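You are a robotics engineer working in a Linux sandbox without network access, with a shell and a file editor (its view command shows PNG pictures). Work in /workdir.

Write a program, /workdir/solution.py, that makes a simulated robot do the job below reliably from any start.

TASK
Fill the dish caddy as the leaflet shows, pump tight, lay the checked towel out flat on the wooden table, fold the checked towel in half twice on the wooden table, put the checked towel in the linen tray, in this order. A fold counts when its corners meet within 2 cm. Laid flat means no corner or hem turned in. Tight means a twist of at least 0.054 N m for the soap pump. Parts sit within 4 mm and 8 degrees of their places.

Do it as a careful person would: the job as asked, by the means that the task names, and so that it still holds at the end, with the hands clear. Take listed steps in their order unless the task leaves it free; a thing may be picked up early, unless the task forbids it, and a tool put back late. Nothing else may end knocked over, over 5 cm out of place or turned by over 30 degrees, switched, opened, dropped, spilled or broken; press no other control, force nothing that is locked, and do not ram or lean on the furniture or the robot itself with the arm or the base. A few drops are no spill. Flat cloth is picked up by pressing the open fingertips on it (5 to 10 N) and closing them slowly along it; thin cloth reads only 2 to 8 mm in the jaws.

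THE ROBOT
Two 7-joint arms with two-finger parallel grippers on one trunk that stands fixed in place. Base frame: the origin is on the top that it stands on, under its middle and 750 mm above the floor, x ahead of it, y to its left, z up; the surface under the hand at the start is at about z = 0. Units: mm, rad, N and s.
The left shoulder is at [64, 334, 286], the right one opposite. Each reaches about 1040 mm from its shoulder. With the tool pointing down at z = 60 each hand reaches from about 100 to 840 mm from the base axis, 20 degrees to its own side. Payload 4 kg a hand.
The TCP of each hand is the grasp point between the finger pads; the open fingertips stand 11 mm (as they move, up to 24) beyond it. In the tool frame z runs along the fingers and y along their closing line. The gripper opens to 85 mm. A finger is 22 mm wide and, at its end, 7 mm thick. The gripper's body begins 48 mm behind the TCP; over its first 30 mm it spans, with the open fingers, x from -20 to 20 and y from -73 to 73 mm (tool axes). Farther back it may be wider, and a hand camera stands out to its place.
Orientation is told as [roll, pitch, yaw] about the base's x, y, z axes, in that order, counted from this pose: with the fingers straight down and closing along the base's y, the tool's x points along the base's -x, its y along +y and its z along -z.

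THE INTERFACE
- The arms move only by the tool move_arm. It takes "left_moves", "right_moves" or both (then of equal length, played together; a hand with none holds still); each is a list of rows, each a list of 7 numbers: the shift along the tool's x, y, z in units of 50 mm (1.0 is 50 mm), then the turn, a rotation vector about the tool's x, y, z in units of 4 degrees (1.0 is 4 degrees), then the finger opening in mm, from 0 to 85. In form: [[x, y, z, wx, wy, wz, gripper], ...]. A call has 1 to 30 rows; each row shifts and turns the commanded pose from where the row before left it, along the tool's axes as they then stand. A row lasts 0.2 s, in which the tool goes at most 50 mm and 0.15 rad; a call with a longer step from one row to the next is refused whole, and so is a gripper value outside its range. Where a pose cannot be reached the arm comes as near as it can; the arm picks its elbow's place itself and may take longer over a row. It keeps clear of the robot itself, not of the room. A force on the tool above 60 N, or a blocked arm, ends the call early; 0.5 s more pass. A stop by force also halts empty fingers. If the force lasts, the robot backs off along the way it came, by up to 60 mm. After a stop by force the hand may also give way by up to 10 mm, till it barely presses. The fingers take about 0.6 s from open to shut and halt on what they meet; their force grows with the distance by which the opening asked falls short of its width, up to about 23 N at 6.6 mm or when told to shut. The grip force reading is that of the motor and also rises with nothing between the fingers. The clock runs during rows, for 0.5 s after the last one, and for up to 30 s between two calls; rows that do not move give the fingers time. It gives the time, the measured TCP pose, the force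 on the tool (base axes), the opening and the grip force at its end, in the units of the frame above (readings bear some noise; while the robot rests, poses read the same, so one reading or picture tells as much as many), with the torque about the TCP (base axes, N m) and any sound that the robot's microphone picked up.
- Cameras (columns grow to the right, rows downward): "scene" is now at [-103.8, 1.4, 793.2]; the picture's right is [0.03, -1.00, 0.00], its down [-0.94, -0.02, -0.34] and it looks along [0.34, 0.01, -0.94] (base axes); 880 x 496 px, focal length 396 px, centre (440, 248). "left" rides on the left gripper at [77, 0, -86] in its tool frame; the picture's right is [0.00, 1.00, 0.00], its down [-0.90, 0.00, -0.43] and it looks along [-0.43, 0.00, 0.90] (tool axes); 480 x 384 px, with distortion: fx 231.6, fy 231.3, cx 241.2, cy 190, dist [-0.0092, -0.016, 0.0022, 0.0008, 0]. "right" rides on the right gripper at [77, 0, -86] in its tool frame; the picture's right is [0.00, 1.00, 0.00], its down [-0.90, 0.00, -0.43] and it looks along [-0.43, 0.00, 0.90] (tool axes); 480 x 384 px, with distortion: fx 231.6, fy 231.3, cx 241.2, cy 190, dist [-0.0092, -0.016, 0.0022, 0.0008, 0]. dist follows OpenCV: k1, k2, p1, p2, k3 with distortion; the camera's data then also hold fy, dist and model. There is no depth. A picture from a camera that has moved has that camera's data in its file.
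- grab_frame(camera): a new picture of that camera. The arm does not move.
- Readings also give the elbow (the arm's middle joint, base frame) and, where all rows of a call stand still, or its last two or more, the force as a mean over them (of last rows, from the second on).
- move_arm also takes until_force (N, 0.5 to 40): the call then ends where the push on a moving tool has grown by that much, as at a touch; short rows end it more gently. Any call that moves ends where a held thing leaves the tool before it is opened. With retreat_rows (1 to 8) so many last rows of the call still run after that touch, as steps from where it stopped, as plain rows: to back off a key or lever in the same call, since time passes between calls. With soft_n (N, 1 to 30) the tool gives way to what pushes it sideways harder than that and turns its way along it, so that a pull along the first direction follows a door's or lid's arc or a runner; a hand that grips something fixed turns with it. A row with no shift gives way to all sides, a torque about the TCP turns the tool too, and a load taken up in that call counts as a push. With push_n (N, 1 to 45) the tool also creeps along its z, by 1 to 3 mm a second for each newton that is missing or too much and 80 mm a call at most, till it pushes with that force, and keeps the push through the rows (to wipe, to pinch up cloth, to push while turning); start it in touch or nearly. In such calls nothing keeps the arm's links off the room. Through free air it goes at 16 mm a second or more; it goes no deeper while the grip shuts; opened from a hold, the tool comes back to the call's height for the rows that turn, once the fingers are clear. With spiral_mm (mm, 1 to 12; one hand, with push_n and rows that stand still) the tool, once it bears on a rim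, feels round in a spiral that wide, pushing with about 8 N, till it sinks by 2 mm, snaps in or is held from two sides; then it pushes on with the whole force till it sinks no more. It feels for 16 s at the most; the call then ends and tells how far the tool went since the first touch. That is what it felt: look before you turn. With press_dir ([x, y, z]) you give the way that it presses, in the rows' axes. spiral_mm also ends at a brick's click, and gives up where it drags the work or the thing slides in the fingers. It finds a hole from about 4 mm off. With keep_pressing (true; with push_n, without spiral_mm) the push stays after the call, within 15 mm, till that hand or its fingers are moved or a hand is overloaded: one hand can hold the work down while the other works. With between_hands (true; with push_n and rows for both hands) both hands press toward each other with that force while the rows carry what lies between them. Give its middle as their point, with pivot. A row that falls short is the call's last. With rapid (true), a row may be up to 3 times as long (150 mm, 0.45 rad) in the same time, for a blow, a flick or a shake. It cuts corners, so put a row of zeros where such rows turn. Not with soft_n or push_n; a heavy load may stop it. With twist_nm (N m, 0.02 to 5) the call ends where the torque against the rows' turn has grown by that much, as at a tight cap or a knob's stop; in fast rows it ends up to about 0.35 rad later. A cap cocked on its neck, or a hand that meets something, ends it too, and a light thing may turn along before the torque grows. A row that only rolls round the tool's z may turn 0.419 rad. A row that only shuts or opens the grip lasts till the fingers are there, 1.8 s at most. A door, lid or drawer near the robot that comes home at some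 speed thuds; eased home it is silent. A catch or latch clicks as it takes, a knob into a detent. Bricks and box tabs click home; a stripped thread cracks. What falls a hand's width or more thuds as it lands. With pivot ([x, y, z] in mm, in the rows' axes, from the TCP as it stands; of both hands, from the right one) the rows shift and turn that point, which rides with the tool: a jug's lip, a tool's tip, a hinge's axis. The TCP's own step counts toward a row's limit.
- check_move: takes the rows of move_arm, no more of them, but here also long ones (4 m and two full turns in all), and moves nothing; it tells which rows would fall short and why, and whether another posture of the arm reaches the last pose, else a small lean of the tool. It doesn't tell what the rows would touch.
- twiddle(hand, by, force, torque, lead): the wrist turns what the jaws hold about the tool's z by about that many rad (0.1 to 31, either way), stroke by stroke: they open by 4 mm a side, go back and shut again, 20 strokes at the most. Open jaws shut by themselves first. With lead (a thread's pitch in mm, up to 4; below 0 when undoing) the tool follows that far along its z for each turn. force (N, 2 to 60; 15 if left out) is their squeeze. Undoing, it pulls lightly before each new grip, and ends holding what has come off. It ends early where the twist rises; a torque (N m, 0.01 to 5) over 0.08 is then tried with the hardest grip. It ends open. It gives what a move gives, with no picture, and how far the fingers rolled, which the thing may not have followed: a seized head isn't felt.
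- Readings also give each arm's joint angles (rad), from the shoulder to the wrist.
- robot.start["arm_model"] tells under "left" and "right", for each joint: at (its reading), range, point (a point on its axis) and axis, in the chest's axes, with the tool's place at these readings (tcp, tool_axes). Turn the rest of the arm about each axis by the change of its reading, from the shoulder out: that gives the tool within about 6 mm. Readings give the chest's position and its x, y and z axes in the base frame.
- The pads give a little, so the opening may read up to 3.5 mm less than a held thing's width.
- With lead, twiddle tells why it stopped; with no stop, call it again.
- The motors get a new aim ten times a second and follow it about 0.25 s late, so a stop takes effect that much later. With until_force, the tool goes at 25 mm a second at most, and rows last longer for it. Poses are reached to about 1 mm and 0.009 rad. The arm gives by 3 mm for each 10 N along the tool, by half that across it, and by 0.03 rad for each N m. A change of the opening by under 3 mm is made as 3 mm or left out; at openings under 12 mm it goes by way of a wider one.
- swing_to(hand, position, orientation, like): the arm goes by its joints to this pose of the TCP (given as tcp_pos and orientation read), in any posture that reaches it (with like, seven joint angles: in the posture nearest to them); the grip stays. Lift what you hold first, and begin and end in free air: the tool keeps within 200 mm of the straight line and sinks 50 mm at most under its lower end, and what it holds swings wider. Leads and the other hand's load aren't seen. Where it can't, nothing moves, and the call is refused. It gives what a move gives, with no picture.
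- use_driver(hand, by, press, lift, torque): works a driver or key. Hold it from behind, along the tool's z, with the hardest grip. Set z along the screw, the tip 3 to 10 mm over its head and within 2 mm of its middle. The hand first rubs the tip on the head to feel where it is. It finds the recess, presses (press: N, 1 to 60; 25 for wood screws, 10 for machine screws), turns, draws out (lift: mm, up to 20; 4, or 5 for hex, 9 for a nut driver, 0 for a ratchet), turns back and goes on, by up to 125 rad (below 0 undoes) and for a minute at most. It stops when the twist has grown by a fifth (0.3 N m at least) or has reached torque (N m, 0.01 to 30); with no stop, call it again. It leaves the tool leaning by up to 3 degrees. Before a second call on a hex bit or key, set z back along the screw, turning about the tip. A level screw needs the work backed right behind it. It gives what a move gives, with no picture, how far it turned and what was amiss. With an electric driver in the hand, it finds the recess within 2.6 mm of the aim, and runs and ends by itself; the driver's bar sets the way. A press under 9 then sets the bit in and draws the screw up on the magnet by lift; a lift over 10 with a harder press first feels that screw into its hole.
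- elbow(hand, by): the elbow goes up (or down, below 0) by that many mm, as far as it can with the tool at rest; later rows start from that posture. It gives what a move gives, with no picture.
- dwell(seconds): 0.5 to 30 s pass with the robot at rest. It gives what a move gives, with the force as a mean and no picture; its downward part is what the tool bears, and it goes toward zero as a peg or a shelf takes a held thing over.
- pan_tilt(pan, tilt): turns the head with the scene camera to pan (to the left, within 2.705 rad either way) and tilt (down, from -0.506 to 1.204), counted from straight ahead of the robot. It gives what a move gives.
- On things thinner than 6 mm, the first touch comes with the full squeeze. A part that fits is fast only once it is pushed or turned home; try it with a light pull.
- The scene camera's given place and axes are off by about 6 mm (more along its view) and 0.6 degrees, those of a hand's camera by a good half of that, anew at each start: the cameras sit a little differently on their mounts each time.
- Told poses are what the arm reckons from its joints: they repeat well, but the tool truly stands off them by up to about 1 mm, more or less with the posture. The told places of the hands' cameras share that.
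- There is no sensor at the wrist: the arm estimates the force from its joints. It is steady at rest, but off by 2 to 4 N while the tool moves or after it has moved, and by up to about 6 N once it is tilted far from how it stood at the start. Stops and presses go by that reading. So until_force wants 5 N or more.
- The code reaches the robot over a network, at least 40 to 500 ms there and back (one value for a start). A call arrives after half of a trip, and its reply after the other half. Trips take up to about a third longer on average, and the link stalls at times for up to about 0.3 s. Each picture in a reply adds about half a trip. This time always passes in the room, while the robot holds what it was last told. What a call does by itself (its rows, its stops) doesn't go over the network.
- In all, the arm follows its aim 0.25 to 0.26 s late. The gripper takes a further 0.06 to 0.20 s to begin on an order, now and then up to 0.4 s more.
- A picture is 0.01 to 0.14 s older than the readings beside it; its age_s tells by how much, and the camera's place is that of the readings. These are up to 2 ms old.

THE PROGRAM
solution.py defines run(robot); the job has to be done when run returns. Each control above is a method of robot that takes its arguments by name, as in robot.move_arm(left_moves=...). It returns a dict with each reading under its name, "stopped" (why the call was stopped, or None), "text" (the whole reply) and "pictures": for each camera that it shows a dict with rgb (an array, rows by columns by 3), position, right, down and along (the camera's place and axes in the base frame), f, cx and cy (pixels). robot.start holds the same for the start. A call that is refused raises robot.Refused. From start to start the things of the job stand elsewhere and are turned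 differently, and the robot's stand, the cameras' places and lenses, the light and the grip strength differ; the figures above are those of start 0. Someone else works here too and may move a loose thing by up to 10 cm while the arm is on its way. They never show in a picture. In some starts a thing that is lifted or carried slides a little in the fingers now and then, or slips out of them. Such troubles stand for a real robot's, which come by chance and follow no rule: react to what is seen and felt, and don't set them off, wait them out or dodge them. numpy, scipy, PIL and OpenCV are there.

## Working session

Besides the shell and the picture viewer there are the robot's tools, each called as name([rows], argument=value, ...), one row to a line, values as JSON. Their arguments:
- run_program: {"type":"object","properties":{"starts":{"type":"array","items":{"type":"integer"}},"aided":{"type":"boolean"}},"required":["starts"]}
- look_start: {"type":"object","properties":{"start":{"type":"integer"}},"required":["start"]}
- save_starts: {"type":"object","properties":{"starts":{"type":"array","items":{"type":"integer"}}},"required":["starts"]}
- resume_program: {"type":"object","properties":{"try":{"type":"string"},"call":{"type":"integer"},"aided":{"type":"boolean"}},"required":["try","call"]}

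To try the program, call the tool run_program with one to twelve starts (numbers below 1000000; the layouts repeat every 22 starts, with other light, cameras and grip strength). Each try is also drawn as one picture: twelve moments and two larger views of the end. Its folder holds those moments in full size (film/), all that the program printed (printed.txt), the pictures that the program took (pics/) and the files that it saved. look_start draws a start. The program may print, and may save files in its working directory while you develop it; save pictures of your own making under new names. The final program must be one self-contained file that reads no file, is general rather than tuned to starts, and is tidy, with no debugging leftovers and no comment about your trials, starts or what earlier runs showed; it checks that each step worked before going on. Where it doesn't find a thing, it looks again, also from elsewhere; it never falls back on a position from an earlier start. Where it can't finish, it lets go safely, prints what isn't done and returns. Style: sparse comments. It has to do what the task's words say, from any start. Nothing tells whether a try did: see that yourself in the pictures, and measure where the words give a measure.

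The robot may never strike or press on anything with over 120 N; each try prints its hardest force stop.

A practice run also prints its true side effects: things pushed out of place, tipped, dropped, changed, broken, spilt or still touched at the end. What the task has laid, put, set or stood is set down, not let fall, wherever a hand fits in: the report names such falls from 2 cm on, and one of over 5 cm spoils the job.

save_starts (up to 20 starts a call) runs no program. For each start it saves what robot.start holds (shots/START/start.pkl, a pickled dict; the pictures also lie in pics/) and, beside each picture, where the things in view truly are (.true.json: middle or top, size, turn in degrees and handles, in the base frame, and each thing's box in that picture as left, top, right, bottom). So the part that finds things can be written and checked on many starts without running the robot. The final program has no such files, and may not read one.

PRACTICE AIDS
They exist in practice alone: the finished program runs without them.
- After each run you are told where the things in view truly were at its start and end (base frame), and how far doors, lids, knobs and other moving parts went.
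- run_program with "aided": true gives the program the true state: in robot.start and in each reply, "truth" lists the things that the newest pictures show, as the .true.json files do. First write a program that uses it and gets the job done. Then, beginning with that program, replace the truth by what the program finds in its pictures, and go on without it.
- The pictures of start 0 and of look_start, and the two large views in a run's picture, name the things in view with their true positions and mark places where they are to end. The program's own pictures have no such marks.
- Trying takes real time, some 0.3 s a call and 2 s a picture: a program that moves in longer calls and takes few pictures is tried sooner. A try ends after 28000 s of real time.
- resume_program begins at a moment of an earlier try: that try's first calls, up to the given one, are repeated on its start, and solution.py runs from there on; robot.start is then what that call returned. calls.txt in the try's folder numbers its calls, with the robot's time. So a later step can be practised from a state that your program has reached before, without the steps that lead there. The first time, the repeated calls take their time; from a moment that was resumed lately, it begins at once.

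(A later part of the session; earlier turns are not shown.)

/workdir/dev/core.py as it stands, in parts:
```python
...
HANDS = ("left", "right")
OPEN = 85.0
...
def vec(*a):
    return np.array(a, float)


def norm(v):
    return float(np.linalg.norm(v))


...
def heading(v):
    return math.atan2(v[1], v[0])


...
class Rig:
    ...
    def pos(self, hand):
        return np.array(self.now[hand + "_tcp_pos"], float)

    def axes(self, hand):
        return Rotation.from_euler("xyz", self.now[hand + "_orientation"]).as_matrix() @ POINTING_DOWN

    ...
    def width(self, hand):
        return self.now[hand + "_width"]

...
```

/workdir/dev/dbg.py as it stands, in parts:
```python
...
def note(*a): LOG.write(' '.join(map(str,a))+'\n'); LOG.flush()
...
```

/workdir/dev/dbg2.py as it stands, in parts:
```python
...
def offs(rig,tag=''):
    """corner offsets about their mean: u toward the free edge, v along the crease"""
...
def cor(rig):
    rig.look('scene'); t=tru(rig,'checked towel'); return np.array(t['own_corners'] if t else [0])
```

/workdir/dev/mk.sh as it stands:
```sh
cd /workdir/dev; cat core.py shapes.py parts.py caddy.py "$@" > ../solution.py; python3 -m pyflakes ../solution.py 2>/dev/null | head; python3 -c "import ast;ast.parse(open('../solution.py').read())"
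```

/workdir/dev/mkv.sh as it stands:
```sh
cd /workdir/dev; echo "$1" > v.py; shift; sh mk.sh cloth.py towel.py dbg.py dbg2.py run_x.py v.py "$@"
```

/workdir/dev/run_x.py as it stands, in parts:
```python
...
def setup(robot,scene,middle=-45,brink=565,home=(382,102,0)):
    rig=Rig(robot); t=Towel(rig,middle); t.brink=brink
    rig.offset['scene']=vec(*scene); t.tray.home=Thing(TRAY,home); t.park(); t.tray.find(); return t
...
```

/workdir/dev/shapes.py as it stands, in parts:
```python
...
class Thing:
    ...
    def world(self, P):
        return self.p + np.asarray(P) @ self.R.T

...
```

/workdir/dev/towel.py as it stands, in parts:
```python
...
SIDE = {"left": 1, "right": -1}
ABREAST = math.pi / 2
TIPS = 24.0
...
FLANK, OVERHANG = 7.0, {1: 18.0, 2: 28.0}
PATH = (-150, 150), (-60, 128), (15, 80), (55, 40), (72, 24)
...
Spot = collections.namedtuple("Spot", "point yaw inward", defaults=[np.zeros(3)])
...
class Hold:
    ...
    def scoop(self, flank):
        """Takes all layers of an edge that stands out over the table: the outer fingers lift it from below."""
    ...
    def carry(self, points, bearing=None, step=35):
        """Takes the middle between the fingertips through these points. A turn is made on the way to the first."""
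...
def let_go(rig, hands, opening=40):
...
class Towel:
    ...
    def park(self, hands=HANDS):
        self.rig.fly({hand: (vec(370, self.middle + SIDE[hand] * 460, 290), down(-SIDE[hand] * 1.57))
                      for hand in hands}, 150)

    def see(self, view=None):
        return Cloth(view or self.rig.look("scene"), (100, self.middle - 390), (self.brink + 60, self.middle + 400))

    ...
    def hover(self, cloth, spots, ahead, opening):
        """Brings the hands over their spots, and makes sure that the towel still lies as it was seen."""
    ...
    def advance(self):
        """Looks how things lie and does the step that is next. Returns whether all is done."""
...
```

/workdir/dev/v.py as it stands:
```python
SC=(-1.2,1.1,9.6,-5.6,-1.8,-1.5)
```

```bash
cd /workdir; sed -n 290,570p dev/towel.py; cat dev/dbg.py dev/dbg2.py dev/run_flat.py dev/run_x.py dev/e11.py
```

```text
                point[0] < self.brink - 6 and point[1] > self.middle - 375 and self.tray.from_rim(point) > 36)

    def hover(self, cloth, spots, ahead, opening):
        """Brings the hands over their spots, and makes sure that the towel still lies as it was seen."""
        rig, hold = self.rig, Hold(self.rig, spots, ahead)
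        rig.grip.update({hand: opening for hand in spots})
        rig.fly(hold.over_spots(80), 140)
        if cloth.has_moved(rig.look("scene")):
            raise Moved("the towel has been moved")
        return hold

    def take(self, cloth, spots, ahead=(), opening=38):
        hold = self.hover(cloth, spots, ahead, opening)
        self.misses += 1
        hold.pinch(opening, min(6 + 2 * self.misses, 12))
        self.misses = 0
        return hold

    def by_hands(self, pair):
        spots = dict(zip(HANDS, sorted(pair, key=lambda spot: -spot.point[1])))
        return spots if all(self.can_pinch(hand, spot.point) for hand, spot in spots.items()) else None

    def trail(self, hand):
        """Lifts the towel clear by one hand and lays it across the table, or in a heap if the tray is there."""
        rig, side, arm = self.rig, SIDE[hand], self.rig.arm[hand]
        self.folds, self.hangs = None, 0
        rig.fly({hand: fingertips(arm, vec(400, rig.pos(hand)[1], 330), -side * 2.2)}, 280)
        start, end = (side * 260, -side * 210) if self.tray.stands_at(self.aside) else (-200, -220)
        rig.move({hand: fingertips(arm, vec(450, self.middle + start, 545), -side * 2.2)}, ease=True)
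        rig.move({hand: fingertips(arm, vec(380, self.middle + end, 21), -side * 2.2)}, step=40)
        self.last = rig.pos(hand)
        let_go(rig, [hand])

    def draw_out(self, cloth):
        """A first or fresh start: hangs the towel from a corner or a tip."""
        ways = [flat(a) for a in self.random.uniform(0, 2 * math.pi, 10)]
        away = cloth.centre if self.last is None else self.last
        tips = sorted(map(cloth.extremity, ways), key=lambda c: -norm(c.point - away))
        for tip in cloth.corners * (self.misses < 2) + tips + [Corner(cloth.centre, way) for way in ways]:
            point = tip.point + 28 * tip.inward
            for hand in HANDS[::1 if point[1] > 0 else -1]:
                if self.can_pinch(hand, point):
                    self.take(cloth, {hand: Spot(point, heading(tip.inward))}, opening=42)
                    return self.trail(hand)
        raise Failed("the towel is out of reach")

    def by_ends(self, a, b):
        """How to go on with a hem or a diagonal, and the spots to hold it by."""
        whole, pair = a.hems and b.hems and norm(a.point - b.point) > LENGTH - 65, []
        for end, other in ((a, b), (b, a)):
            way = unit(other.point - end.point)
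            if end.hems:
                along, across = sorted(end.hems, key=lambda hem: -hem @ way)
                pair.append(Spot(end.point + INSET * along + 13 * across, heading(along) + math.pi / 2, along) if whole else
                            Spot(end.point + 20 * along + 30 * across, heading(along)))
            else:
                way = unit(end.inward + way)
                pair.append(Spot(end.point + 28 * way, heading(way)))
        return self.lay_out if whole else self.spread, self.by_hands(pair)

    def lanes(self, y):
        return [(vec(x, y, 0), ABREAST) for x in (self.brink, 250)]

    def draw_in(self, hold, x):
        """Hangs the cloth beyond the table's edge and draws it back over the edge, so that it trails flat."""
        y, out = hold.centre[1], self.brink + 50
        hold.carry([vec(out, y, hold.centre[2]), vec(out, y, 66), vec(out - 110, y, 31), vec(x, y, 21)], step=25)

    def spread(self, cloth, spots):
        """Opens the towel further, from any two places."""
        hold = self.take(cloth, spots, self.lanes(self.middle))
        hold.half -= 5
        hold.carry([at_height(hold.centre, 180)], step=45)
        hold.carry([vec(450, self.middle, 310)], ABREAST)
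        hold.stretch()
        self.draw_in(hold, self.brink - 240)
        while hold.centre[0] > 215:
            over = self.see().edge[:, 0].max() - (self.brink - 22)
            if over < 4:
                break
            hold.carry([hold.centre - (min(over + 5, 40), 0, 0)], step=20)
        hold.carry([at_height(hold.centre, 9)])
        let_go(self.rig, HANDS)

    def lay_out(self, cloth, spots):
        """Hangs the towel from both corners of a long hem and lays it down, that hem leading as it did."""
        hold = self.take(cloth, spots, self.lanes(self.middle), opening=36)
        way = np.sign((hold.centre - cloth.centre) @ flat(hold.bearing - ABREAST))
        drop, half = BREADTH - 15, LENGTH / 2 - INSET - 16
        end = self.brink - 22 - BREADTH / 2 + way * (BREADTH / 2 - 13)
        hold.carry([at_height(hold.centre, 150)], step=45)
        hold.half = max(half, hold.half)
        hold.carry([vec(380, self.middle, drop + 30)], ABREAST)
        hold.carry([vec(end - way * (drop + 35), self.middle, drop + 30)], step=20)
        hold.carry([vec(end - way * back, self.middle, z)
                    for back, z in ((drop + 35, drop), (drop, drop - 12), (30, 28), (0, 7))], step=25)
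        hold.smooth_out()

    def smooth(self, cloth, a, b):
        """Presses two corners down and strokes them apart, which takes the slack out of the hem between them."""
        a, b = sorted((a, b), key=lambda p: -p[1])
        spots = {hand: Spot(p + 21 * way + 21 * unit(cloth.centre - (a + b) / 2), heading(way), way)
                 for hand, p, way in zip(HANDS, (a, b), (unit(b - a), unit(a - b)))}
        hold = self.hover(cloth, spots, (), 14)
        hold.press(14, 6)
        hold.stroke([14] * 8, -np.linspace(0, (LENGTH - norm(a - b)) / 2 + 4, 8), 6)
        self.rig.shift(HANDS, 70 * UP, step=25)

    def skim(self, cloth, corner):
        """One hand holds the cloth down while the other skims outward over a corner, which turns back a flap."""
        rig, way = self.rig, unit(np.sign(corner - cloth.centre) * (1, 1, 0))
        hand, other = HANDS[::1 if way[1] > 0 else -1]
        yaw = heading(way) + math.pi / 2
        hold = self.hover(cloth, {hand: Spot(corner - 75 * way, yaw), other: Spot(corner - 290 * way, yaw)}, (), 14)
        rig.move(hold.over_spots(9), step=25)
        rig.trace({other: [rig.pose(other)] * 6}, push_n=8, keep_pressing=True)
        for reach in (-75, -30, 15):
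            p, R = fingertips(rig.arm[hand], at_height(corner + reach * way, 3.5), hold.twist[hand] + hold.bearing)
            rig.move({hand: (p + UP * (11 * abs(R[2, 0]) + 14 * abs(R[2, 1])), R)}, step=10)
        rig.shift(HANDS, 70 * UP, step=25)

    def open_up(self, cloth):
        """One move toward a towel that lies flat."""
        ring, options = cloth.rectangle(SIZES[0], (45, 65), (18, 18), 25), []
        if ring is not None:
            near, far = sorted((ring[:2], ring[2:]), key=lambda hem: hem[:, 0].sum())
            unrolled = sides(ring).min() > BREADTH - 18
            flaws = cloth.flaws([*far, *near] if unrolled else far)
            if self.touches < 3 and (flaws or unrolled):
                self.touches += 1
                if flaws:
                    return self.skim(cloth, flaws[self.touches % len(flaws) - 1])
                return self.smooth(cloth, *min(near, far, key=lambda hem: norm(hem[0] - hem[1])))
            if flaws and unrolled:
                # A flap that skimming leaves lies underneath: spreading by the far hem turns the towel over.
                options = [(self.spread, self.by_ends(*(Corner(p, cloth.centre - p) for p in far))[1])]
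        self.touches, self.hangs = 0, self.hangs + 1
        hull = cloth.edge[spatial.ConvexHull(cloth.edge[:, :2]).vertices]
        a, b = max(itertools.combinations(hull, 2), key=lambda pair: norm(pair[0] - pair[1]))
        pairs = cloth.long_hems() + [(cloth.tip_at(a), cloth.tip_at(b))] * int(norm(a - b) > 400)
        options = [option for option in options + [self.by_ends(*pair) for pair in pairs] if option[1]]
        if not options or self.hangs > (6 if ring is None else 10):
            return self.draw_out(cloth)
        go_on, spots = options[self.misses // 2 % len(options)]
        return go_on(cloth, spots)

    def fold_once(self, cloth, ring):
        """Lifts the cloth by the middle of its long hems, so that its halves hang together, and lays it down."""
        near, far = sorted(((ring[0] + ring[1]) / 2, (ring[2] + ring[3]) / 2), key=lambda p: p[0])
        way, drop, x = unit(far - near), LENGTH / 2 - 16, self.brink - 190
        spots = {"left": Spot(far - 20 * way, heading(way)), "right": Spot(near + 20 * way, heading(way))}
        hold = self.take(cloth, spots, [(vec(x, y, 0), 0.0) for y in (175, -115)])
        self.folds = 1
        hold.half += 1
        hold.carry([at_height(hold.centre, drop + 40)], step=25)
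        hold.carry([vec(x, 175, drop + 40)], 0.0, step=20)
        hold.carry([vec(x, y, z) for y, z in ((175, drop + 8), (125, drop - 14), (-85, 32), (-115, 11))], step=15)
        let_go(self.rig, HANDS)

    def far_side(self, ring, pick=max):
        """The ends, left one first, of the side that is to be taken at the table's edge."""
        pairs = (ring[1:3], ring[[3, 0]]) if self.folds == 1 else (ring[:2], ring[2:])
        return sorted(pick(pairs, key=lambda side: side[0][0] + side[1][0]), key=lambda p: -p[1])

    def overhangs(self, ends):
        return all(abs(p[0] - self.brink - FLANK - OVERHANG[self.folds]) < 5 for p in ends) and abs(ends[0][1] + ends[1][1]) < 30

    def push_out(self, cloth, ends):
        """Slides the folded cloth till one side stands out over the table's edge."""
        along = unit(ends[0] - ends[1])
        spots = {hand: Spot(p - 70 * np.cross(along, UP) - 38 * SIDE[hand] * along, heading(along) - ABREAST)
                 for hand, p in zip(HANDS, ends)}
        goal = vec(self.brink + FLANK + OVERHANG[self.folds] - 70, 0, 0)
        hold = self.hover(cloth, spots, [(goal, ABREAST)], 14)
        hold.press(14, 8, 4 + 5 * self.folds)
        hold.slide(goal, ABREAST, 8)
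        self.rig.shift(HANDS, 70 * UP, step=25)

    def take_side(self, cloth, ends, ahead=()):
        spots = {hand: Spot(vec(self.brink, p[1] - 16 * SIDE[hand], 0), ABREAST) for hand, p in zip(HANDS, ends)}
        hold = self.hover(cloth, spots, ahead, OPEN)
        hold.scoop(self.brink + FLANK)
        return hold

    def fold_again(self, cloth, ring):
        """Turns the side that stands out over onto the opposite one."""
        ends, goals = self.far_side(ring), self.far_side(ring, min)
        hold = self.take_side(cloth, ends, [(np.mean(goals, 0), ABREAST)])
        self.folds = 2
        note('taken', cor(self.rig).tolist(), [self.rig.width(h) for h in HANDS])
        flap = np.mean(ends, 0)[0] - self.brink - FLANK + 28
        way, bearing = unit(np.mean(goals, 0) - np.mean(ends, 0)), heading(goals[0] - goals[1])
        end = at_height(np.mean(goals, 0), 0) - flap * way
        hold.carry([end - 150 * way + 135 * UP], bearing, step=15)
        hold.carry([end - back * way + z * UP for back, z in ((120, 125), (15, 32), (0, 18))], step=15)
        note('over', cor(self.rig).tolist())
        hold.wipe_off(way)

    def stow(self, cloth, ends, tray):
        """Takes the folded towel by its open side and lays it in the tray."""
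        bearing = heading(-tray.R[:, 0]) % (2 * math.pi)
        hold = self.take_side(cloth, ends, [(tray.p, bearing)])
        offs(self.rig, 'taken')
        hold.carry([vec(self.brink - 80, 0, 196)], step=20)
        hold.carry([tray.world(vec(0, PATH[0][0], 196))], bearing, step=20)
        offs(self.rig, 'hang')
        hold.carry([tray.world(vec(0, y, z)) for y, z in PATH], step=15)
        offs(self.rig, 'laid')
        let_go(self.rig, HANDS, 26)

    def recover(self, why):
        """Gets both hands free; a towel that one hand still holds is laid down first."""
        rig = self.rig
        print(f"towel: {why}")
        holding = [hand for hand in HANDS if rig.grip[hand] == 0 and rig.width(hand) > 1 and
                   (rig.pos(hand)[2] > 75 or rig.pos(hand)[0] > self.brink - 150)]
        free = [hand for hand in HANDS if hand not in holding[:1]]
        with contextlib.suppress(Failed):
            let_go(rig, free)
            self.park(free)
            for hand in holding[:1]:
                self.trail(hand)
        with contextlib.suppress(Failed):
            if any(rig.grip[hand] == 0 for hand in HANDS):
                let_go(rig, HANDS)

    def outline(self, cloth):
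        """The ring of corners if the towel lies flat, or as the last fold should have left it."""
        if self.folds:
            ring = cloth.rectangle(SIZES[self.folds], (22, 13), EXCESS[self.folds])
            loose = [] if ring is None else sorted(ring, key=lambda p: -p[1] if self.folds == 1 else p[0])[:2]
            note('loose flaws', cloth.flaws(loose))
            if ring is not None:
                return ring
        ring = cloth.rectangle(SIZES[0], (11 + 3 * self.touches, 13), EXCESS[0])
        self.folds = None if ring is None or cloth.flaws(ring) else 0
        return ring

    def advance(self):
        """Looks how things lie and does the step that is next. Returns whether all is done."""
        tray = self.tray
        self.park()
        cloth = self.see(tray.find())
        if self.folds == 2 and cloth.lies_folded_in(tray.seen):
            if tray.stands_at(tray.home):
                return True
            return tray.slide(tray.home)
        ring = self.outline(cloth)
        ends = self.far_side(ring) if self.folds else None
        ready = self.folds and self.overhangs(ends)
        place = Thing(TRAY, (370, ends[0][1] + 135, 0)) if ready and self.folds == 2 else self.aside
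        if not tray.stands_at(place):
            return self.draw_out(cloth) if tray.is_hindered(cloth, place) else tray.slide(place)
        if self.folds is None:
            return self.open_up(cloth)
        if self.folds == 0:
            return self.fold_once(cloth, ring)
        if not ready:
            return self.push_out(cloth, ends)
        return self.fold_again(cloth, ring) if self.folds == 1 else self.stow(cloth, ends, tray.seen)

    def put_away(self):
        self.rig.call("pan_tilt", pan=0, tilt=1.1)
        for _ in range(ROUNDS):
            try:
                if self.brink is None:
                    self.park()
                    self.tray.true_scene_camera()
                    self.find_brink()
                if self.advance():
                    return
            except Failed as why:
                self.recover(why)
        raise Failed("the towel could not be put away")


def spy(cls,name,show):
    f=getattr(cls,name)
    def g(self,*a,**k):
        r=f(self,*a,**k)
        try: show(self,a,k,r)
        except Exception as e: note('spy',name,repr(e))
        return r
    setattr(cls,name,g)
np.set_printoptions(precision=1,suppress=True,linewidth=200)
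def T(t): return 'None' if t is None else f'{t.p} t{math.degrees(t.tilt()):.0f} s{t.score:.2f}'
LOG=open('log.txt','w')
def note(*a): LOG.write(' '.join(map(str,a))+'\n'); LOG.flush()
N=[0]
def _call(s,a,k,r):
    N[0]+=1
    if k.get('until_force')==11 and r: note('  MET',s.pos('right'),s.force('right'),r[:20])
    if a[0]=='twiddle' and (r or s.now['strokes']>1): note('  tw',s.now['fingers rolled'],s.now['strokes'],s.pos('right'),r)
    opts={x:(round(v,2) if isinstance(v,float) else v) for x,v in k.items() if 'moves' not in x and x not in ('press_dir','like','position','orientation')}
    if a[0]!='twiddle' and (r or (opts and 'twist_nm' not in opts and 'push_n' not in opts and 'pan' not in opts)) and not ('until_force' in k and (not r or 'as was asked' in r)) and not (a[0]=='elbow' and k['by']<80):
        hs=[h for h in HANDS if h+'_moves' in k or k.get('hand')==h]
        extra=[l[:160] for l in s.now['text'].split('\n') if (':' not in l[:32] or 'sound' in l) and 'joints allow' not in l]
        note('  #%d t%.0f'%(N[0],s.now['t']),a[0],opts,*[f"{h[0]}{s.pos(h)} F{s.force(h)} w{s.width(h)}/{s.now[h+'_grip_force']}" for h in hs],(r or '').replace('the force on the tool changed by as much as was asked; the commanded pose now lies on the','TOUCH')[:110],*extra)
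spy(Rig,'call',_call)
spy(Rig,'look',lambda s,a,k,r:N.__setitem__(0,N[0]+1))
if 'Caddy' in globals():
    spy(Caddy,'find_station',lambda s,a,k,r:note('station',T(s.station),s.rig.offset['right']))
    spy(Caddy,'search',lambda s,a,k,r:note('found',a[0].name,T(r)))
    spy(Caddy,'take',lambda s,a,k,r:note('took #%d'%N[0],a[0].name,'w',s.rig.width('right'),s.rig.now['right_grip_force'],'held',r.p,rotvec(r.R)*57.3))
    spy(Caddy,'align',lambda s,a,k,r:note('align #%d'%N[0],r.p-a[1].p,rotvec(r.R@a[1].R.T)*57.3,'seat',s.seat(a[0]).p,'el',s.rig.now['right_elbow'][2],'UNSEEN'*(r is a[1])))
    spy(Caddy,'lower',lambda s,a,k,r:note('lower %.1f'%r,s.rig.pos('right')))
    spy(Caddy,'inspect',lambda s,a,k,r:note('inspect #%d'%N[0],a[0].name,r,T(s.things[a[0].name]),s.things[a[0].name].p-s.seat(a[0]).p,'yaw %.0f'%math.degrees(heading(s.things[a[0].name].R[:,0])),'caddy',s.caddy.p,'%.1f'%math.degrees(heading(s.caddy.R[:,0]))))
    spy(Caddy,'holding',lambda s,a,k,r:r or note('EMPTY',s.rig.width('right'),s.rig.grip['right'],s.rig.now['right_grip_force']))

def tw(rig,tag):
    r=rig.robot.grab_frame(camera='scene'); N[0]+=1
    for t in r.get('truth',[]):
        if t['name']=='checked towel':
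            c=np.array(t['own_corners']);note(tag,'#%d t%.0f'%(N[0],rig.now['t']),c.astype(int).tolist(),'open',t['lies_open'],'top',t['top_z'],np.linalg.norm(c-np.roll(c,1,0),axis=1).round().astype(int)); return t
_look=Rig.look
def look(s,camera):
    pass
    g=s.robot.grab_frame
    def keep(**k):
        s.last=g(**k); return s.last
    s.robot.grab_frame=keep
    try: return _look(s,camera)
    finally: s.robot.grab_frame=g
try: Rig.look=look
except Exception: pass
def tru(rig,name):
    return next((t for t in getattr(rig,'last',{}).get('truth',[]) if t['name']==name),None)
def _see(s,a,k,r):
    t=tru(s.rig,'checked towel'); more=[]
    if t:
        c=np.array(t['own_corners']); g=[round(norm(c[i]-c[j])) for i,j in itertools.combinations(range(4),2) if norm(c[i]-c[j])<70]
        more=['TRUE',c.astype(int).tolist(),t['lies_open'],t['top_z'],*(['GAPS',g] if g else [])]
    note('see #%d t%.0f'%(N[0],s.rig.now['t']),'a%.2f'%(r.area/LENGTH/BREADTH),[c.point[:2].round().astype(int).tolist() for c in r.corners],*more)
spy(Towel,'see',_see)
def enter(cls,name,show):
    f=getattr(cls,name)
    def g(self,*a,**k):
        show(self,a,k); return f(self,*a,**k)
    setattr(cls,name,g)
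for n in ('spread','lay_out','draw_out','smooth','skim','fold_once','push_out','fold_again','stow'): enter(Towel,n,lambda s,a,k,n=n:note('>>',n,'#%d'%N[0]))
_pinch=Hold.pinch
def pinch(s,*a):
    try: return _pinch(s,*a)
    finally: PLOG and note('pinch #%d'%N[0],*[f"{h[0]}{p.point[:2].round()} y{math.degrees(s.twist[h]+s.bearing):.0f} w{s.rig.width(h)}/{s.rig.now[h+'_grip_force']}" for h,p in s.spots.items()])
Hold.pinch=pinch
spy(Hold,'stretch',lambda s,a,k,r:note('stretched %.0f'%(2*s.half+10)))
spy(Towel,'find_brink',lambda s,a,k,r:note('brink',s.brink))
enter(Tray,'slide',lambda s,a,k:note('>> slide #%d'%N[0],s.seen.p,'%.1f s%.2f'%(math.degrees(heading(s.seen.R[:,1])),s.seen.score),*([tru(s.rig,'linen tray')[x] for x in ('centre','yaw')] if tru(s.rig,'linen tray') else ()),'->',a[0].p))
spy(Tray,'true_scene_camera',lambda s,a,k,r:note('scene',s.rig.offset['scene'],'right',s.rig.offset['right']))
def print(*a): note('>>',*a)

_move=Rig.move
def move(s,goals,*a,**k):
    try: return _move(s,goals,*a,**k)
    except Failed as e:
        if 'fell short' in str(e): note('  SHORT #%d'%N[0],*[f'{h[0]} goal{p} at{s.pos(h)} dR{norm(rotvec(s.axes(h).T@R)):.2f} q{s.joints(h)}' for h,(p,R) in goals.items()],[l[:150] for l in s.now['text'].split('\n') if ':' not in l[:32]])
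        raise
Rig.move=move

_hm=Cloth.has_moved
Cloth.has_moved=lambda s,v:(note('chk #%d'%N[0]),_hm(s,v))[1]

_stroke=Hold.stroke
def stroke(s,w,*a):
    f0=[s.rig.force(h)[2] for h in s.spots]
    try: return _stroke(s,w,*a)
    finally:
        if VERB: note('   stroke',np.array(f0),'->',np.array([s.rig.force(h)[2] for h in s.spots]),'z',np.array([s.rig.pos(h)[2] for h in s.spots]),'w',[s.rig.width(h) for h in s.spots])
Hold.stroke=stroke
VERB=0; PLOG=1
def offs(rig,tag=''):
    """corner offsets about their mean: u toward the free edge, v along the crease"""
    rig.look('scene'); t=tru(rig,'checked towel')
    if not t: return
    c=np.array(t['own_corners']); m=c.mean(0)
    d=(m-np.array(t['centre']))[:2]; k=int(abs(d[0])>abs(d[1])); u=np.eye(3)[k]*np.sign(d[k]); v=np.eye(3)[1-k]*np.sign(d[1-k])
    o=np.argsort(c[:,2],kind='stable'); gap=max(norm(a-b) for a,b in itertools.combinations(c,2))
    note('OFFS',tag,'u',((c-m)@u).round().astype(int),'v',((c-m)@v).round().astype(int),'z',c[:,2].astype(int),'max %.0f'%gap,'top',t['top_z'])

def cor(rig):
    rig.look('scene'); t=tru(rig,'checked towel'); return np.array(t['own_corners'] if t else [0])
def run(robot):
    global ROUNDS
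    ROUNDS=24
    rig=Rig(robot); rig.fly({'left':(vec(380,300,300),down(-1.57))},300)
    caddy=Caddy(rig); caddy.find_station()
    towel=Towel(rig,caddy.station.p[1]+515)
    try: towel.put_away(); print('DONE')
    except Failed as why: print('FAILED',why)
import re as _re
def setup(robot,scene,middle=-45,brink=565,home=(382,102,0)):
    rig=Rig(robot); t=Towel(rig,middle); t.brink=brink
    rig.offset['scene']=vec(*scene); t.tray.home=Thing(TRAY,home); t.park(); t.tray.find(); return t
def tracing(on=True):
    f=Hold.carry
    def g(s,points,*a,**k):
        for p in points:
            f(s,[p],*a,**k); note('   at',p,cor(s.rig).astype(int).tolist())
    Hold.carry=g
    return f
S3=(1.3,-0.2,-4.9,4.4,6.3,-2.7); S0=(-0.7,-3.5,-2.1,9.4,-2.9,-3.9); S11=(0.6,4.1,-3.1,-8.8,0.8,-0.8); S19=(-2.4,2.,2.7,-7.7,-5.3,-4.2)
def sweep(t,corner,out,z=4.0,lean=0.0,a=70,b=15):
    rig=t.rig; hand='left' if corner[1]>t.middle else 'right'; arm=rig.arm[hand]
    hold=Hold(rig,{hand:Spot(corner-a*out,heading(out)+math.pi/2)}); yaw=hold.twist[hand]
    def pose(s,z):
        p,R=fingertips(arm,at_height(corner+s*out,z),yaw)
        tip=p+TIPS*R[:,2]; R=rot(lean*np.cross(out,UP))@R; p=tip-TIPS*R[:,2]
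        return p+UP*(11*abs(R[2,0])+7*abs(R[2,1])),R
    rig.grip[hand]=0; rig.fly({hand:pose(-a,40)},120); rig.move({hand:pose(-a,z)},step=15); f=rig.force(hand)
    rig.move({hand:pose(b,z)},step=10); note('swept',f,rig.force(hand),cor(rig).astype(int).tolist()); rig.shift([hand],60*UP)
def run(robot):
    t=setup(robot,SC); t.folds=2; t.advance(); t.park(); t.see(); offs(t.rig,'end')
```

```bash
cd /workdir; ls runs | tail -12; ls runs/090_start5; cat runs/090_start5/log.txt 2>/dev/null | tail -30; ls runs/090_start5/pics | tail -20; cat dev/last.sh dev/sum.py
```

```text
085_start19
085_start3
086_start3
087_start3
088_start3
089_start0
089_start21
089_start3
089_start5
089_start7
089_start8
090_start5
calls.txt
film
film.png
log.txt
pics
printed.txt
solution.py
see #4 t419 a0.26 [[432, -127], [600, -128], [601, 126], [432, 122]] TRUE [[431, 121, 2], [433, 123, 3], [436, 117, 7], [430, 116, 2]] 0.26 13.0 GAPS [3, 8, 5, 8, 8, 8]
in tray [232.6 376.9   2. ] [-1.5  1. ]
rect (246.0, 164.0) [0.3 8.2 0.5 5.2] stray 2.4
loose flaws []
>> stow #4
chk #8
moved? 0.000
flanks {'left': np.float64(572.965696426316), 'right': np.float64(573.2656964263159)}
OFFS taken u [ 2  0 -5  3] v [ 1  3  0 -4] z [2 3 6 2] max 10 top 76.0
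OFFS hang u [ 15  11   7 -32] v [-112 -127  122  116] z [ 1  1 80 59] max 261 top 228.0
OFFS laid u [-105 -115  113  107] v [ 52  41 -54 -40] z [35 39  6  7] max 249 top 55.0
see #28 t466 a0.33 [[249, 198]] TRUE [[464, 108, 37], [474, 119, 41], [246, 212, 6], [252, 200, 8]] 0.32 41.0 GAPS [15, 14]
OFFS end u [-105 -115  113  107] v [ 52  41 -52 -40] z [37 41  6  8] max 249 top 41.0
247_scene.json
247_scene.png
249_scene.json
249_scene.png
251_scene.json
251_scene.png
255_scene.json
255_scene.png
265_scene.json
265_scene.png
268_scene.json
268_scene.png
270_scene.json
270_scene.png
275_scene.json
275_scene.png
276_scene.json
276_scene.png
cd /workdir; d=$(ls -d runs/* | tail -1); grep -v '^chk\|^moved? 0.00' $d/log.txt | cut -c1-${1:-260}
import sys,glob,re,numpy as np,itertools
for d in sorted(sum([glob.glob(f'/workdir/runs/{r}*') for r in sys.argv[1:]],[])):
    print('==',d.split('/')[-1]); st='';out=[];prev=''
    for l in open(d+'/log.txt'):
        l=l.strip()
        if l.startswith('see'):
            m=re.match(r'see #(\d+) t(\d+) a([\d.]+) (\[.*?\])( TRUE (\[\[.*?\]\]) ([\d.]+) ([\d.]+))?( GAPS.*)?$',l)
            n=len(eval(m[4])); st=f'a{m[3][1:] if m[3][0]=="0" else m[3]} c{n}'; a=float(m[3]); C=np.array(eval(m[6])) if m[6] else None; t=m[2]; rect=''
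            if C is not None:
                D=sorted(round(float(np.linalg.norm(a-b))) for a,b in itertools.combinations(C,2))
                if a>.93: st+=f' d{D[0]-330},{D[1]-330},{D[2]-495},{D[3]-495} z{C[:,2].max()}'
                elif D[5]<90 or D[1]<45 and a>.45:
                    m0=C.mean(0) if D[5]<90 else None
                    st+=f' G{D[5]} x{(C-m0)[:,0].round().astype(int).tolist()} y{(C-m0)[:,1].round().astype(int).tolist()} z{C[:,2].tolist()}' if D[5]<90 else f' G{D[0]},{D[1]} {C.tolist()}'
        elif l.startswith('rect'): rect=' R'+','.join(str(round(float(x))) for x in re.findall(r'-?\d+\.\d*',l.split(')')[1]))
        elif l.startswith('loose') and 'array' in l: st+=' LOOSE'
        elif re.match(r'>> \w+ #',l):
            w=l.split(); out.append(f"{w[1]}{w[2]}"+('' if w[1]=='slide' else f"({st.replace(', ',',')}{rect if 'G' in st or ' d' in st else ''})"))
        elif l.startswith('>>'): out.append('!'+l[3:].replace('towel: ','').replace('; the commanded pose is now the measured one','')[:70]+(f' t{t} ({st.replace(", ",",")})' if 'DONE' in l or 'FAILED' in l else ''))
        elif l.startswith('SHORT'): out.append(l[:110])
    print(' '.join(out))
```

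```bash
cd /workdir; tail -40 runs/089_start5/log.txt | cut -c1-260
```

```text
chk #156
moved? 0.000
see #164 t324 a0.51 [[257, -128], [601, -124], [591, 119], [254, 117]] TRUE [[257, 120, 2], [588, 120, 2], [590, 115, -5], [255, 114, 2]] 0.5 15.0 GAPS [6, 9]
rect (328.0, 246.0) [ 4.9  1.4  6.5 -6.1] stray 6.0
loose flaws []
>> fold_again #164
chk #167
moved? 0.000
flanks {'left': np.float64(572.2656964263159), 'right': np.float64(572.965696426316)}
taken [[268.0, 119.0, 3.0], [555.0, 118.0, 66.0], [557.0, 111.0, 65.0], [267.0, 113.0, 2.0]] [2.9, 2.9]
over [[265.0, 119.0, 2.0], [299.0, 117.0, 40.0], [300.0, 110.0, 39.0], [263.0, 114.0, 2.0]]
see #185 t362 a0.26 [[262, -129], [428, -132], [433, 120], [266, 119]] TRUE [[265, 119, 2], [266, 121, 3], [270, 115, 7], [263, 114, 2]] 0.27 15.0 GAPS [2, 8, 5, 8, 8, 9]
in tray [128.2 494.5   2. ] [-1.2  1.1]
rect (246.0, 164.0) [1.1 4.5 1.  5.8] stray 2.3
loose flaws []
>> push_out #185
chk #189
moved? 0.002
see #198 t396 a0.26 [[432, -127], [600, -128], [602, 126], [432, 121]] TRUE [[431, 121, 2], [433, 123, 3], [436, 117, 7], [430, 116, 2]] 0.26 13.0 GAPS [3, 8, 5, 8, 8, 8]
in tray [208.8 487.8   2. ] [-3.  1.]
rect (246.0, 164.0) [-0.1  8.3  0.1  5.7] stray 2.6
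loose flaws []
>> slide #198 [390.4 369.2  -0. ] 89.8 s0.51 [387.0, 369.0, 14.0] 90.0 -> [370.  257.3   0. ]
see #208 t416 a0.26 [[432, -128], [600, -128], [602, 126], [432, 120]] TRUE [[431, 121, 2], [433, 123, 3], [436, 117, 7], [430, 116, 2]] 0.26 13.0 GAPS [3, 8, 5, 8, 8, 8]
in tray [232.7 376.    2. ] [-3.  1.]
rect (246.0, 164.0) [-0.2  8.4  0.3  5.2] stray 2.8
loose flaws []
>> stow #208
chk #212
moved? 0.001
flanks {'left': np.float64(572.565696426316), 'right': np.float64(573.465696426316)}
OFFS taken u [ 2  0 -5  3] v [ 1  4  0 -4] z [2 2 6 1] max 10 top 76.0
OFFS hang u [  1   3  21 -25] v [-1 -1  4 -3] z [60 67 82 63] max 50 top 226.0
OFFS laid u [ 5  6 -1 -9] v [-1  1  3 -3] z [ 6  7 10  5] max 16 top 57.0
see #232 t466 a0.27 [[227, 192], [496, 185]] TRUE [[242, 201, 6], [240, 200, 7], [238, 207, 10], [244, 215, 5]] 0.26 23.0 GAPS [2, 8, 14, 8, 16, 11]
in tray [126.1  96.3   2. ] [ 3.  -9.5]
>> slide #232 [365.2 257.3   0. ] 89.9 s0.51 [366.0, 257.0, 14.0] 90.0 -> [347.5  67.7   0. ]
see #242 t487 a0.31 [[219, -16], [487, 8]] TRUE [[231, -4, 6], [229, -4, 7], [227, 2, 10], [232, 11, 5]] 0.26 23.0 GAPS [2, 8, 15, 7, 15, 11]
in tray [126.3 105.8   2. ] [3.8 0.8]
>> DONE
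```

```bash
cd /workdir; ls runs/090_start5/pics runs/090_start5/film; tail -32 runs/090_start5/calls.txt | cut -c1-200; cat dev/mont.py | head -30
```

```text
runs/090_start5/film:
00_0s.png
01_26s.png
02_51s.png
03_92s.png
04_126s.png
05_162s.png
06_211s.png
07_262s.png
08_330s.png
09_418s.png
10_452s.png
11_466s.png

runs/090_start5/pics:
247_scene.json
247_scene.png
249_scene.json
249_scene.png
251_scene.json
251_scene.png
255_scene.json
255_scene.png
265_scene.json
265_scene.png
268_scene.json
268_scene.png
270_scene.json
270_scene.png
275_scene.json
275_scene.png
276_scene.json
276_scene.png
206 413.4 s move_arm
207 416.4 s move_arm
208 416.7 s grab_frame
209 418.1 s move_arm
210 418.2 s grab_frame
211 419.4 s move_arm
212 419.5 s grab_frame
213 425.3 s move_arm
214 427.1 s elbow
215 428.0 s move_arm
216 428.1 s grab_frame
217 429.7 s move_arm
218 431.1 s move_arm
219 432.3 s move_arm
220 434.3 s move_arm
221 436.6 s move_arm
222 437.4 s move_arm
223 439.2 s move_arm
224 442.6 s move_arm
225 444.6 s move_arm
226 444.8 s grab_frame
227 447.3 s move_arm
228 451.5 s move_arm
229 451.6 s grab_frame
230 457.3 s move_arm
231 457.4 s grab_frame
232 459.1 s move_arm
233 460.3 s move_arm
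234 461.2 s move_arm
235 465.9 s move_arm
236 466.0 s grab_frame
237 466.3 s grab_frame
import cv2,glob,sys,os,numpy as np
# usage: mont.py run pattern first last [cols] [scale]
d=sorted(glob.glob('runs/*'))[-1] if sys.argv[1]=='last' else glob.glob(f'runs/{sys.argv[1]}*')[0]
f=sorted(glob.glob(d+'/'+sys.argv[2]))
a,b=int(sys.argv[3]),int(sys.argv[4]); f=f[a:b] if b else f[a:]
cols=int(sys.argv[5]) if len(sys.argv)>5 else 3; sc=float(sys.argv[6]) if len(sys.argv)>6 else 1
ims=[]
for x in f:
    im=cv2.imread(x)
    if im.shape[:2]==(496,880): im=im[20:404,280:760]
    elif im.shape[:2]==(384,480) and ('left' in x or 'right' in x): im=im[::-1,::-1]
    im=cv2.resize(np.ascontiguousarray(im),None,fx=sc,fy=sc,interpolation=cv2.INTER_AREA if sc<1 else cv2.INTER_CUBIC)
    cv2.putText(im,os.path.basename(x)[:-4],(4,14),0,.45,(0,255,255),1); ims.append(im)
H=max(i.shape[0] for i in ims);W=max(i.shape[1] for i in ims)
ims=[np.pad(i,((0,H-i.shape[0]),(0,W-i.shape[1]),(0,0))) for i in ims]
while len(ims)%cols: ims.append(ims[0]*0)
cv2.imwrite('out/a.png',np.vstack([np.hstack(ims[i:i+cols]) for i in range(0,len(ims),cols)]))
print(d,len(f))
```

View /workdir/runs/090_start5/film.png

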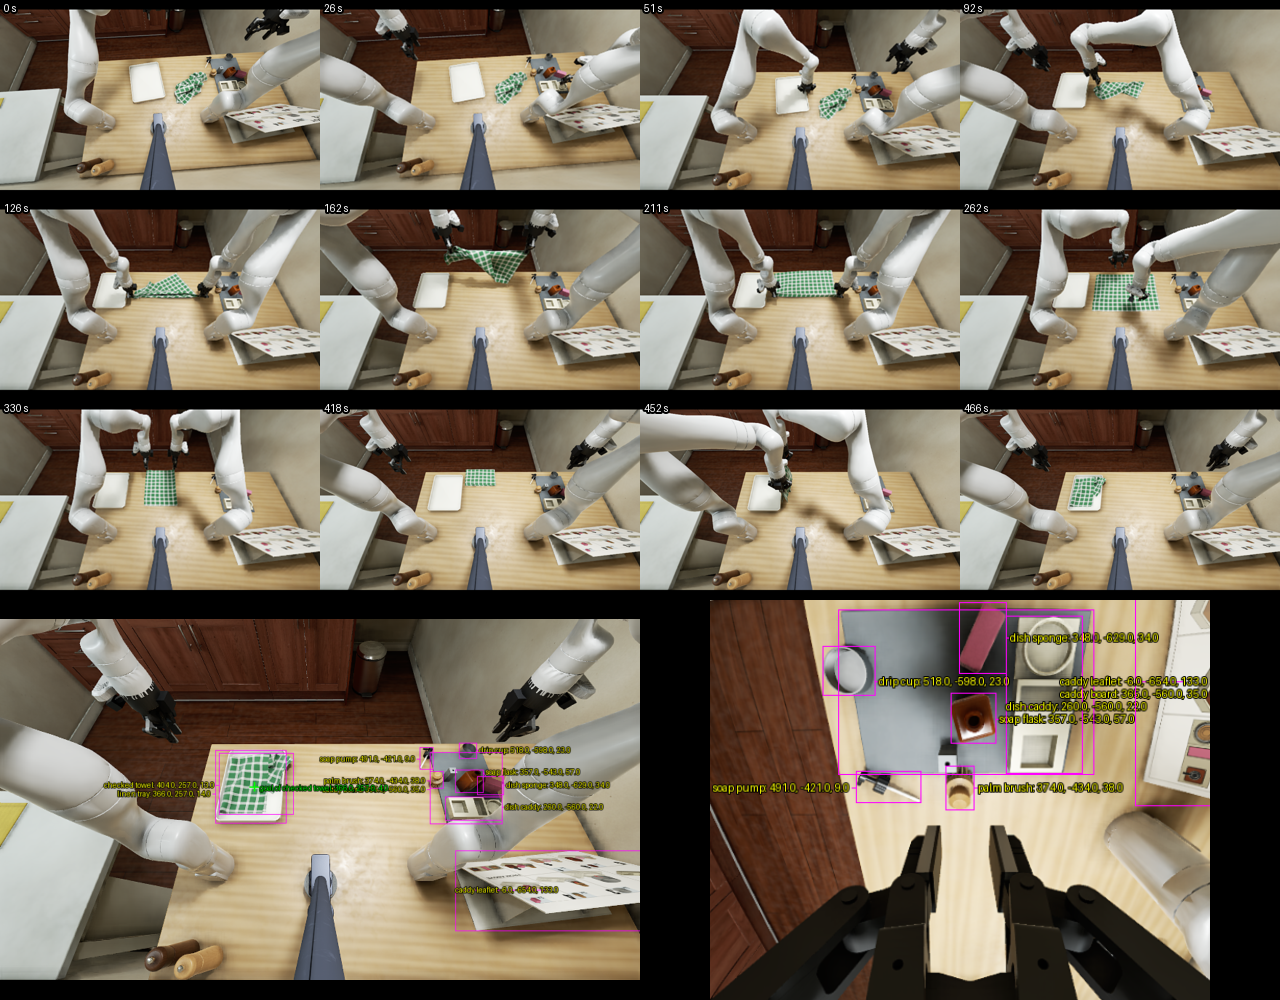

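```bash
cd /workdir; python3 - <<'E'
import cv2,numpy as np
ims=[]
for n in (251,265,268,270):
    im=cv2.imread(f'runs/090_start5/pics/{n}_scene.png')[60:300,280:560]
    ims.append(cv2.resize(im,None,fx=2.2,fy=2.2,interpolation=cv2.INTER_CUBIC))
cv2.imwrite('out/a.png',np.vstack([np.hstack(ims[:2]),np.hstack(ims[2:])]))
E
grep -n "def stow" -A14 dev/towel_v3.py dev/towel_v2.py | head -60
```

```text
dev/towel_v3.py:390:    def stow(self, cloth, ring, tray):
dev/towel_v3.py-391-        """Takes the folded towel by its last crease and lays it in the tray."""
dev/towel_v3.py-392-        a, b = min(ring[:2], ring[2:], key=lambda side: side[0][0] + side[1][0])
dev/towel_v3.py-393-        along = unit(a - b) * np.sign((a - b)[1])
dev/towel_v3.py-394-        inward, bearing = np.cross(along, UP), heading(tray.R[:, 0])
dev/towel_v3.py-395-        spots = {hand: Spot((a + b) / 2 + SIDE[hand] * (norm(a - b) / 2 - 23) * along + 8 * inward, heading(along), inward)
dev/towel_v3.py-396-                 for hand in HANDS}
dev/towel_v3.py-397-        hold = self.take(cloth, spots, [(tray.p, bearing)], opening=40, push=11, tilt=0.1)
dev/towel_v3.py-398-        hold.carry([at_height(hold.centre, 200)], step=20)
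dev/towel_v3.py-399-        hold.carry([tray.world(vec(0, -100, 200))], bearing, step=20)
dev/towel_v3.py-400-        hold.carry([tray.world(vec(0, -100 + 138 * math.sin(a) + 12 * a, 4 + max(138 * math.cos(a), 10)))
dev/towel_v3.py-401-                    for a in np.linspace(0, 1.5, 11)], step=20)
dev/towel_v3.py-402-        let_go(self.rig, HANDS, 26)
dev/towel_v3.py-403-
dev/towel_v3.py-404-    def recover(self, why):
--
dev/towel_v2.py:365:    def stow(self, tray):
dev/towel_v2.py-366-        """Takes the folded towel by its last crease and lays it in the tray."""
dev/towel_v2.py-367-        cloth = self.survey(left=-40)
dev/towel_v2.py-368-        ring = cloth.rectangle(PAD)
dev/towel_v2.py-369-        a, b = min(ring[:2], ring[2:], key=lambda side: side[0][0] + side[1][0])
dev/towel_v2.py-370-        along = unit(a - b) * np.sign((a - b)[1])
dev/towel_v2.py-371-        inward, bearing = np.cross(along, UP), heading(tray.R[:, 0])
dev/towel_v2.py-372-        spots = {hand: Spot((a + b) / 2 + SIDE[hand] * (norm(a - b) / 2 - 23) * along + 8 * inward, heading(along), inward)
dev/towel_v2.py-373-                 for hand in HANDS}
dev/towel_v2.py-374-        hold = self.take(cloth, spots, [(tray.p, bearing)], opening=40, push=11, tilt=0.1)
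dev/towel_v2.py-375-        hold.carry([at_height(hold.centre, 200)], step=20)
dev/towel_v2.py-376-        hold.carry([tray.world(vec(0, -100, 200))], bearing, step=20)
dev/towel_v2.py-377-        hold.carry([tray.world(vec(0, -100 + 138 * math.sin(a) + 12 * a, 4 + max(138 * math.cos(a), 10)))
dev/towel_v2.py-378-                    for a in np.linspace(0, 1.5, 11)], step=20)
dev/towel_v2.py-379-        let_go(self.rig, HANDS, 26)
```

View /workdir/out/a.png

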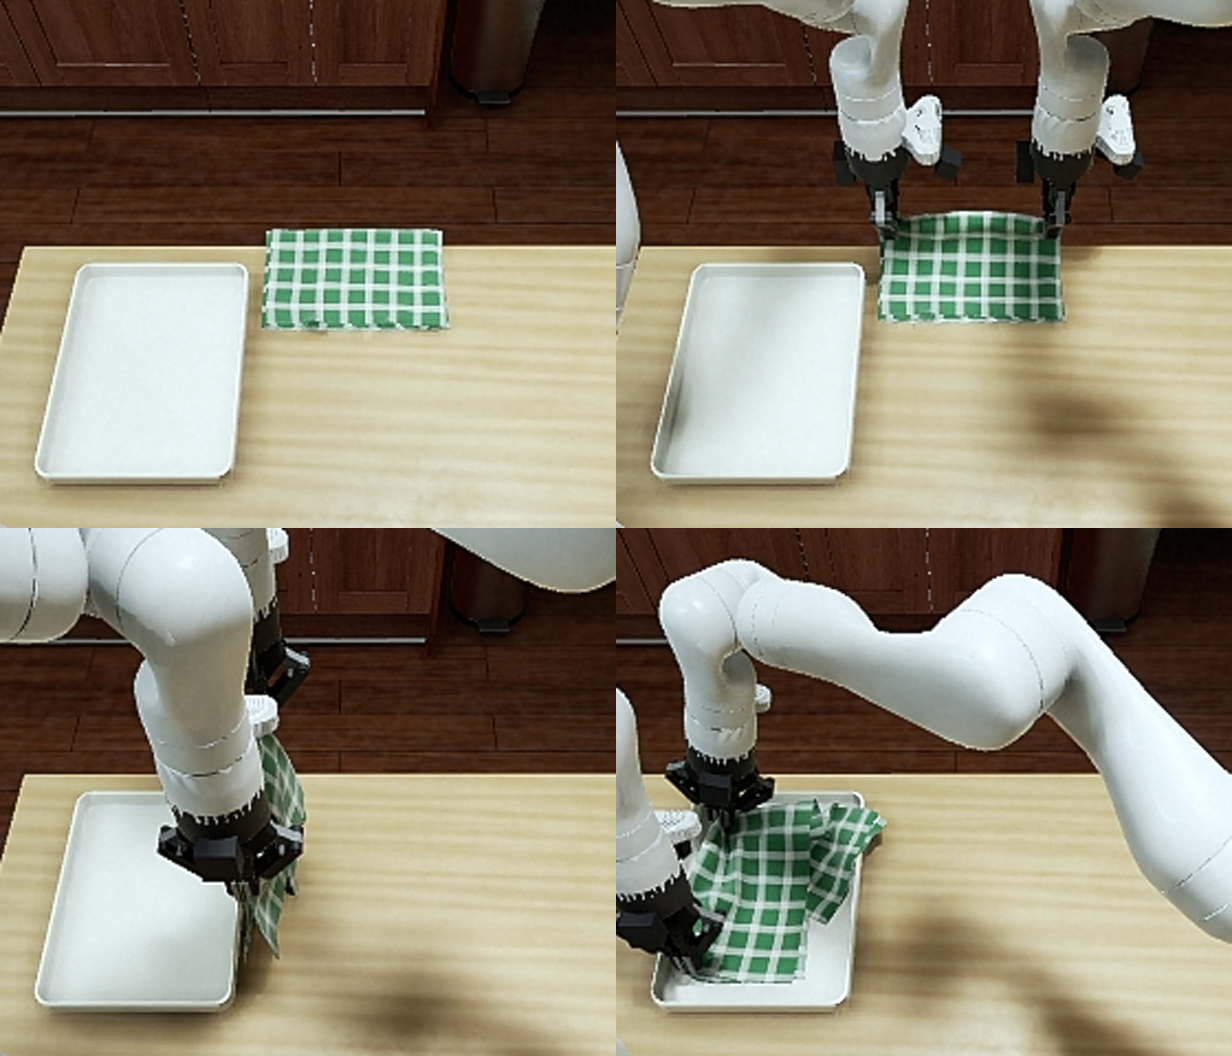

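```bash
cd /workdir; cp dev/towel.py dev/towel_v5.py; cat > dev/e13.py <<'E'
def run(robot):
    t=setup(robot,SC); t.folds=2; rig=t.rig
    def stow(cloth,ends,tray):
        bearing = heading(-tray.R[:, 0]) % (2 * math.pi)
        spots = {hand: Spot(vec(t.brink, p[1] - INS * SIDE[hand], 0), ABREAST) for hand, p in zip(HANDS, ends)}
        hold = t.hover(cloth, spots, [(tray.p, bearing)], OPEN); hold.scoop(t.brink + FLANK)
        def st(tag): note(tag,cor(rig).astype(int).tolist(),[rig.width(h) for h in HANDS],'d %.1f'%norm(rig.pos('left')+TIPS*rig.axes('left')[:,2]-rig.pos('right')-TIPS*rig.axes('right')[:,2]))
        st('taken'); hold.half-=SL
        for z in (100,150,196):
            hold.carry([vec(t.brink - 80*z/196, 0, z)], step=20); st('lift')
        hold.carry([tray.world(vec(0, PATH[0][0], 196))], bearing, step=20); st('turn')
        for y,z in PATH:
            hold.carry([tray.world(vec(0, y, z))], step=15); st('%d,%d'%(y,z))
        let_go(rig, HANDS, 26)
    t.stow=stow
    t.advance(); t.park(); t.see(); offs(t.rig,'end')
E
sh dev/mkv.sh "SC=(-1.2,1.1,9.6,-5.6,-1.8,-1.5); INS=16; SL=0" e13.py
```

```text
(no output)
```

resume_program(try="089_start5", call=208, aided=true)

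```text
start 5: the program ran to its end; ended at 473 s after 42 calls; force stops 0; side effects: towel tray was pushed out of place; picture: runs/091_start5/film.png
truly, at the start (base frame, mm): drip cup middle [518.0, -598.0, 23.0], turned 10.0 degrees; palm brush middle [374.0, -434.0, 38.0], turned -81.0 degrees; dish sponge middle [348.0, -629.0, 34.0], turned 154.0 degrees; soap flask middle [357.0, -543.0, 57.0], turned -165.0 degrees; soap pump middle [491.0, -421.0, 9.0], turned 72.0 degrees; checked towel middle [288.0, -255.0, 18.0], its own corners [[342.0, -347.0, 1.0], [378.0, -260.0, 1.0], [159.0, -184.0, 1.0], [141.0, -191.0, 1.0]], 23% lying open; wooden table top [165.0, -230.0, 0.0], turned -90.0 degrees; towel tray top [348.0, 69.0, 4.0], turned 97.0 degrees; caddy board middle [365.0, -560.0, 35.0], turned 90.0 degrees; dish caddy middle [260.0, -560.0, 22.0], turned 90.0 degrees; linen tray middle [348.0, 69.0, 14.0], turned 97.0 degrees
truly, at the end (base frame, mm): drip cup middle [518.0, -598.0, 23.0], turned 10.0 degrees; palm brush middle [374.0, -434.0, 38.0], turned -81.0 degrees; dish sponge middle [348.0, -629.0, 34.0], turned 154.0 degrees; soap flask middle [357.0, -543.0, 57.0], turned -165.0 degrees; soap pump middle [491.0, -421.0, 9.0], turned 72.0 degrees; checked towel middle [405.0, 257.0, 13.0], its own corners [[467.0, 109.0, 42.0], [479.0, 121.0, 44.0], [246.0, 211.0, 6.0], [253.0, 199.0, 8.0]], 32% lying open; wooden table top [165.0, -230.0, 0.0], turned -90.0 degrees; towel tray top [366.0, 257.0, 4.0], turned 90.0 degrees; caddy board middle [365.0, -560.0, 35.0], turned 90.0 degrees; dish caddy middle [260.0, -560.0, 22.0], turned 90.0 degrees; linen tray middle [366.0, 257.0, 14.0], turned 90.0 degrees
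```

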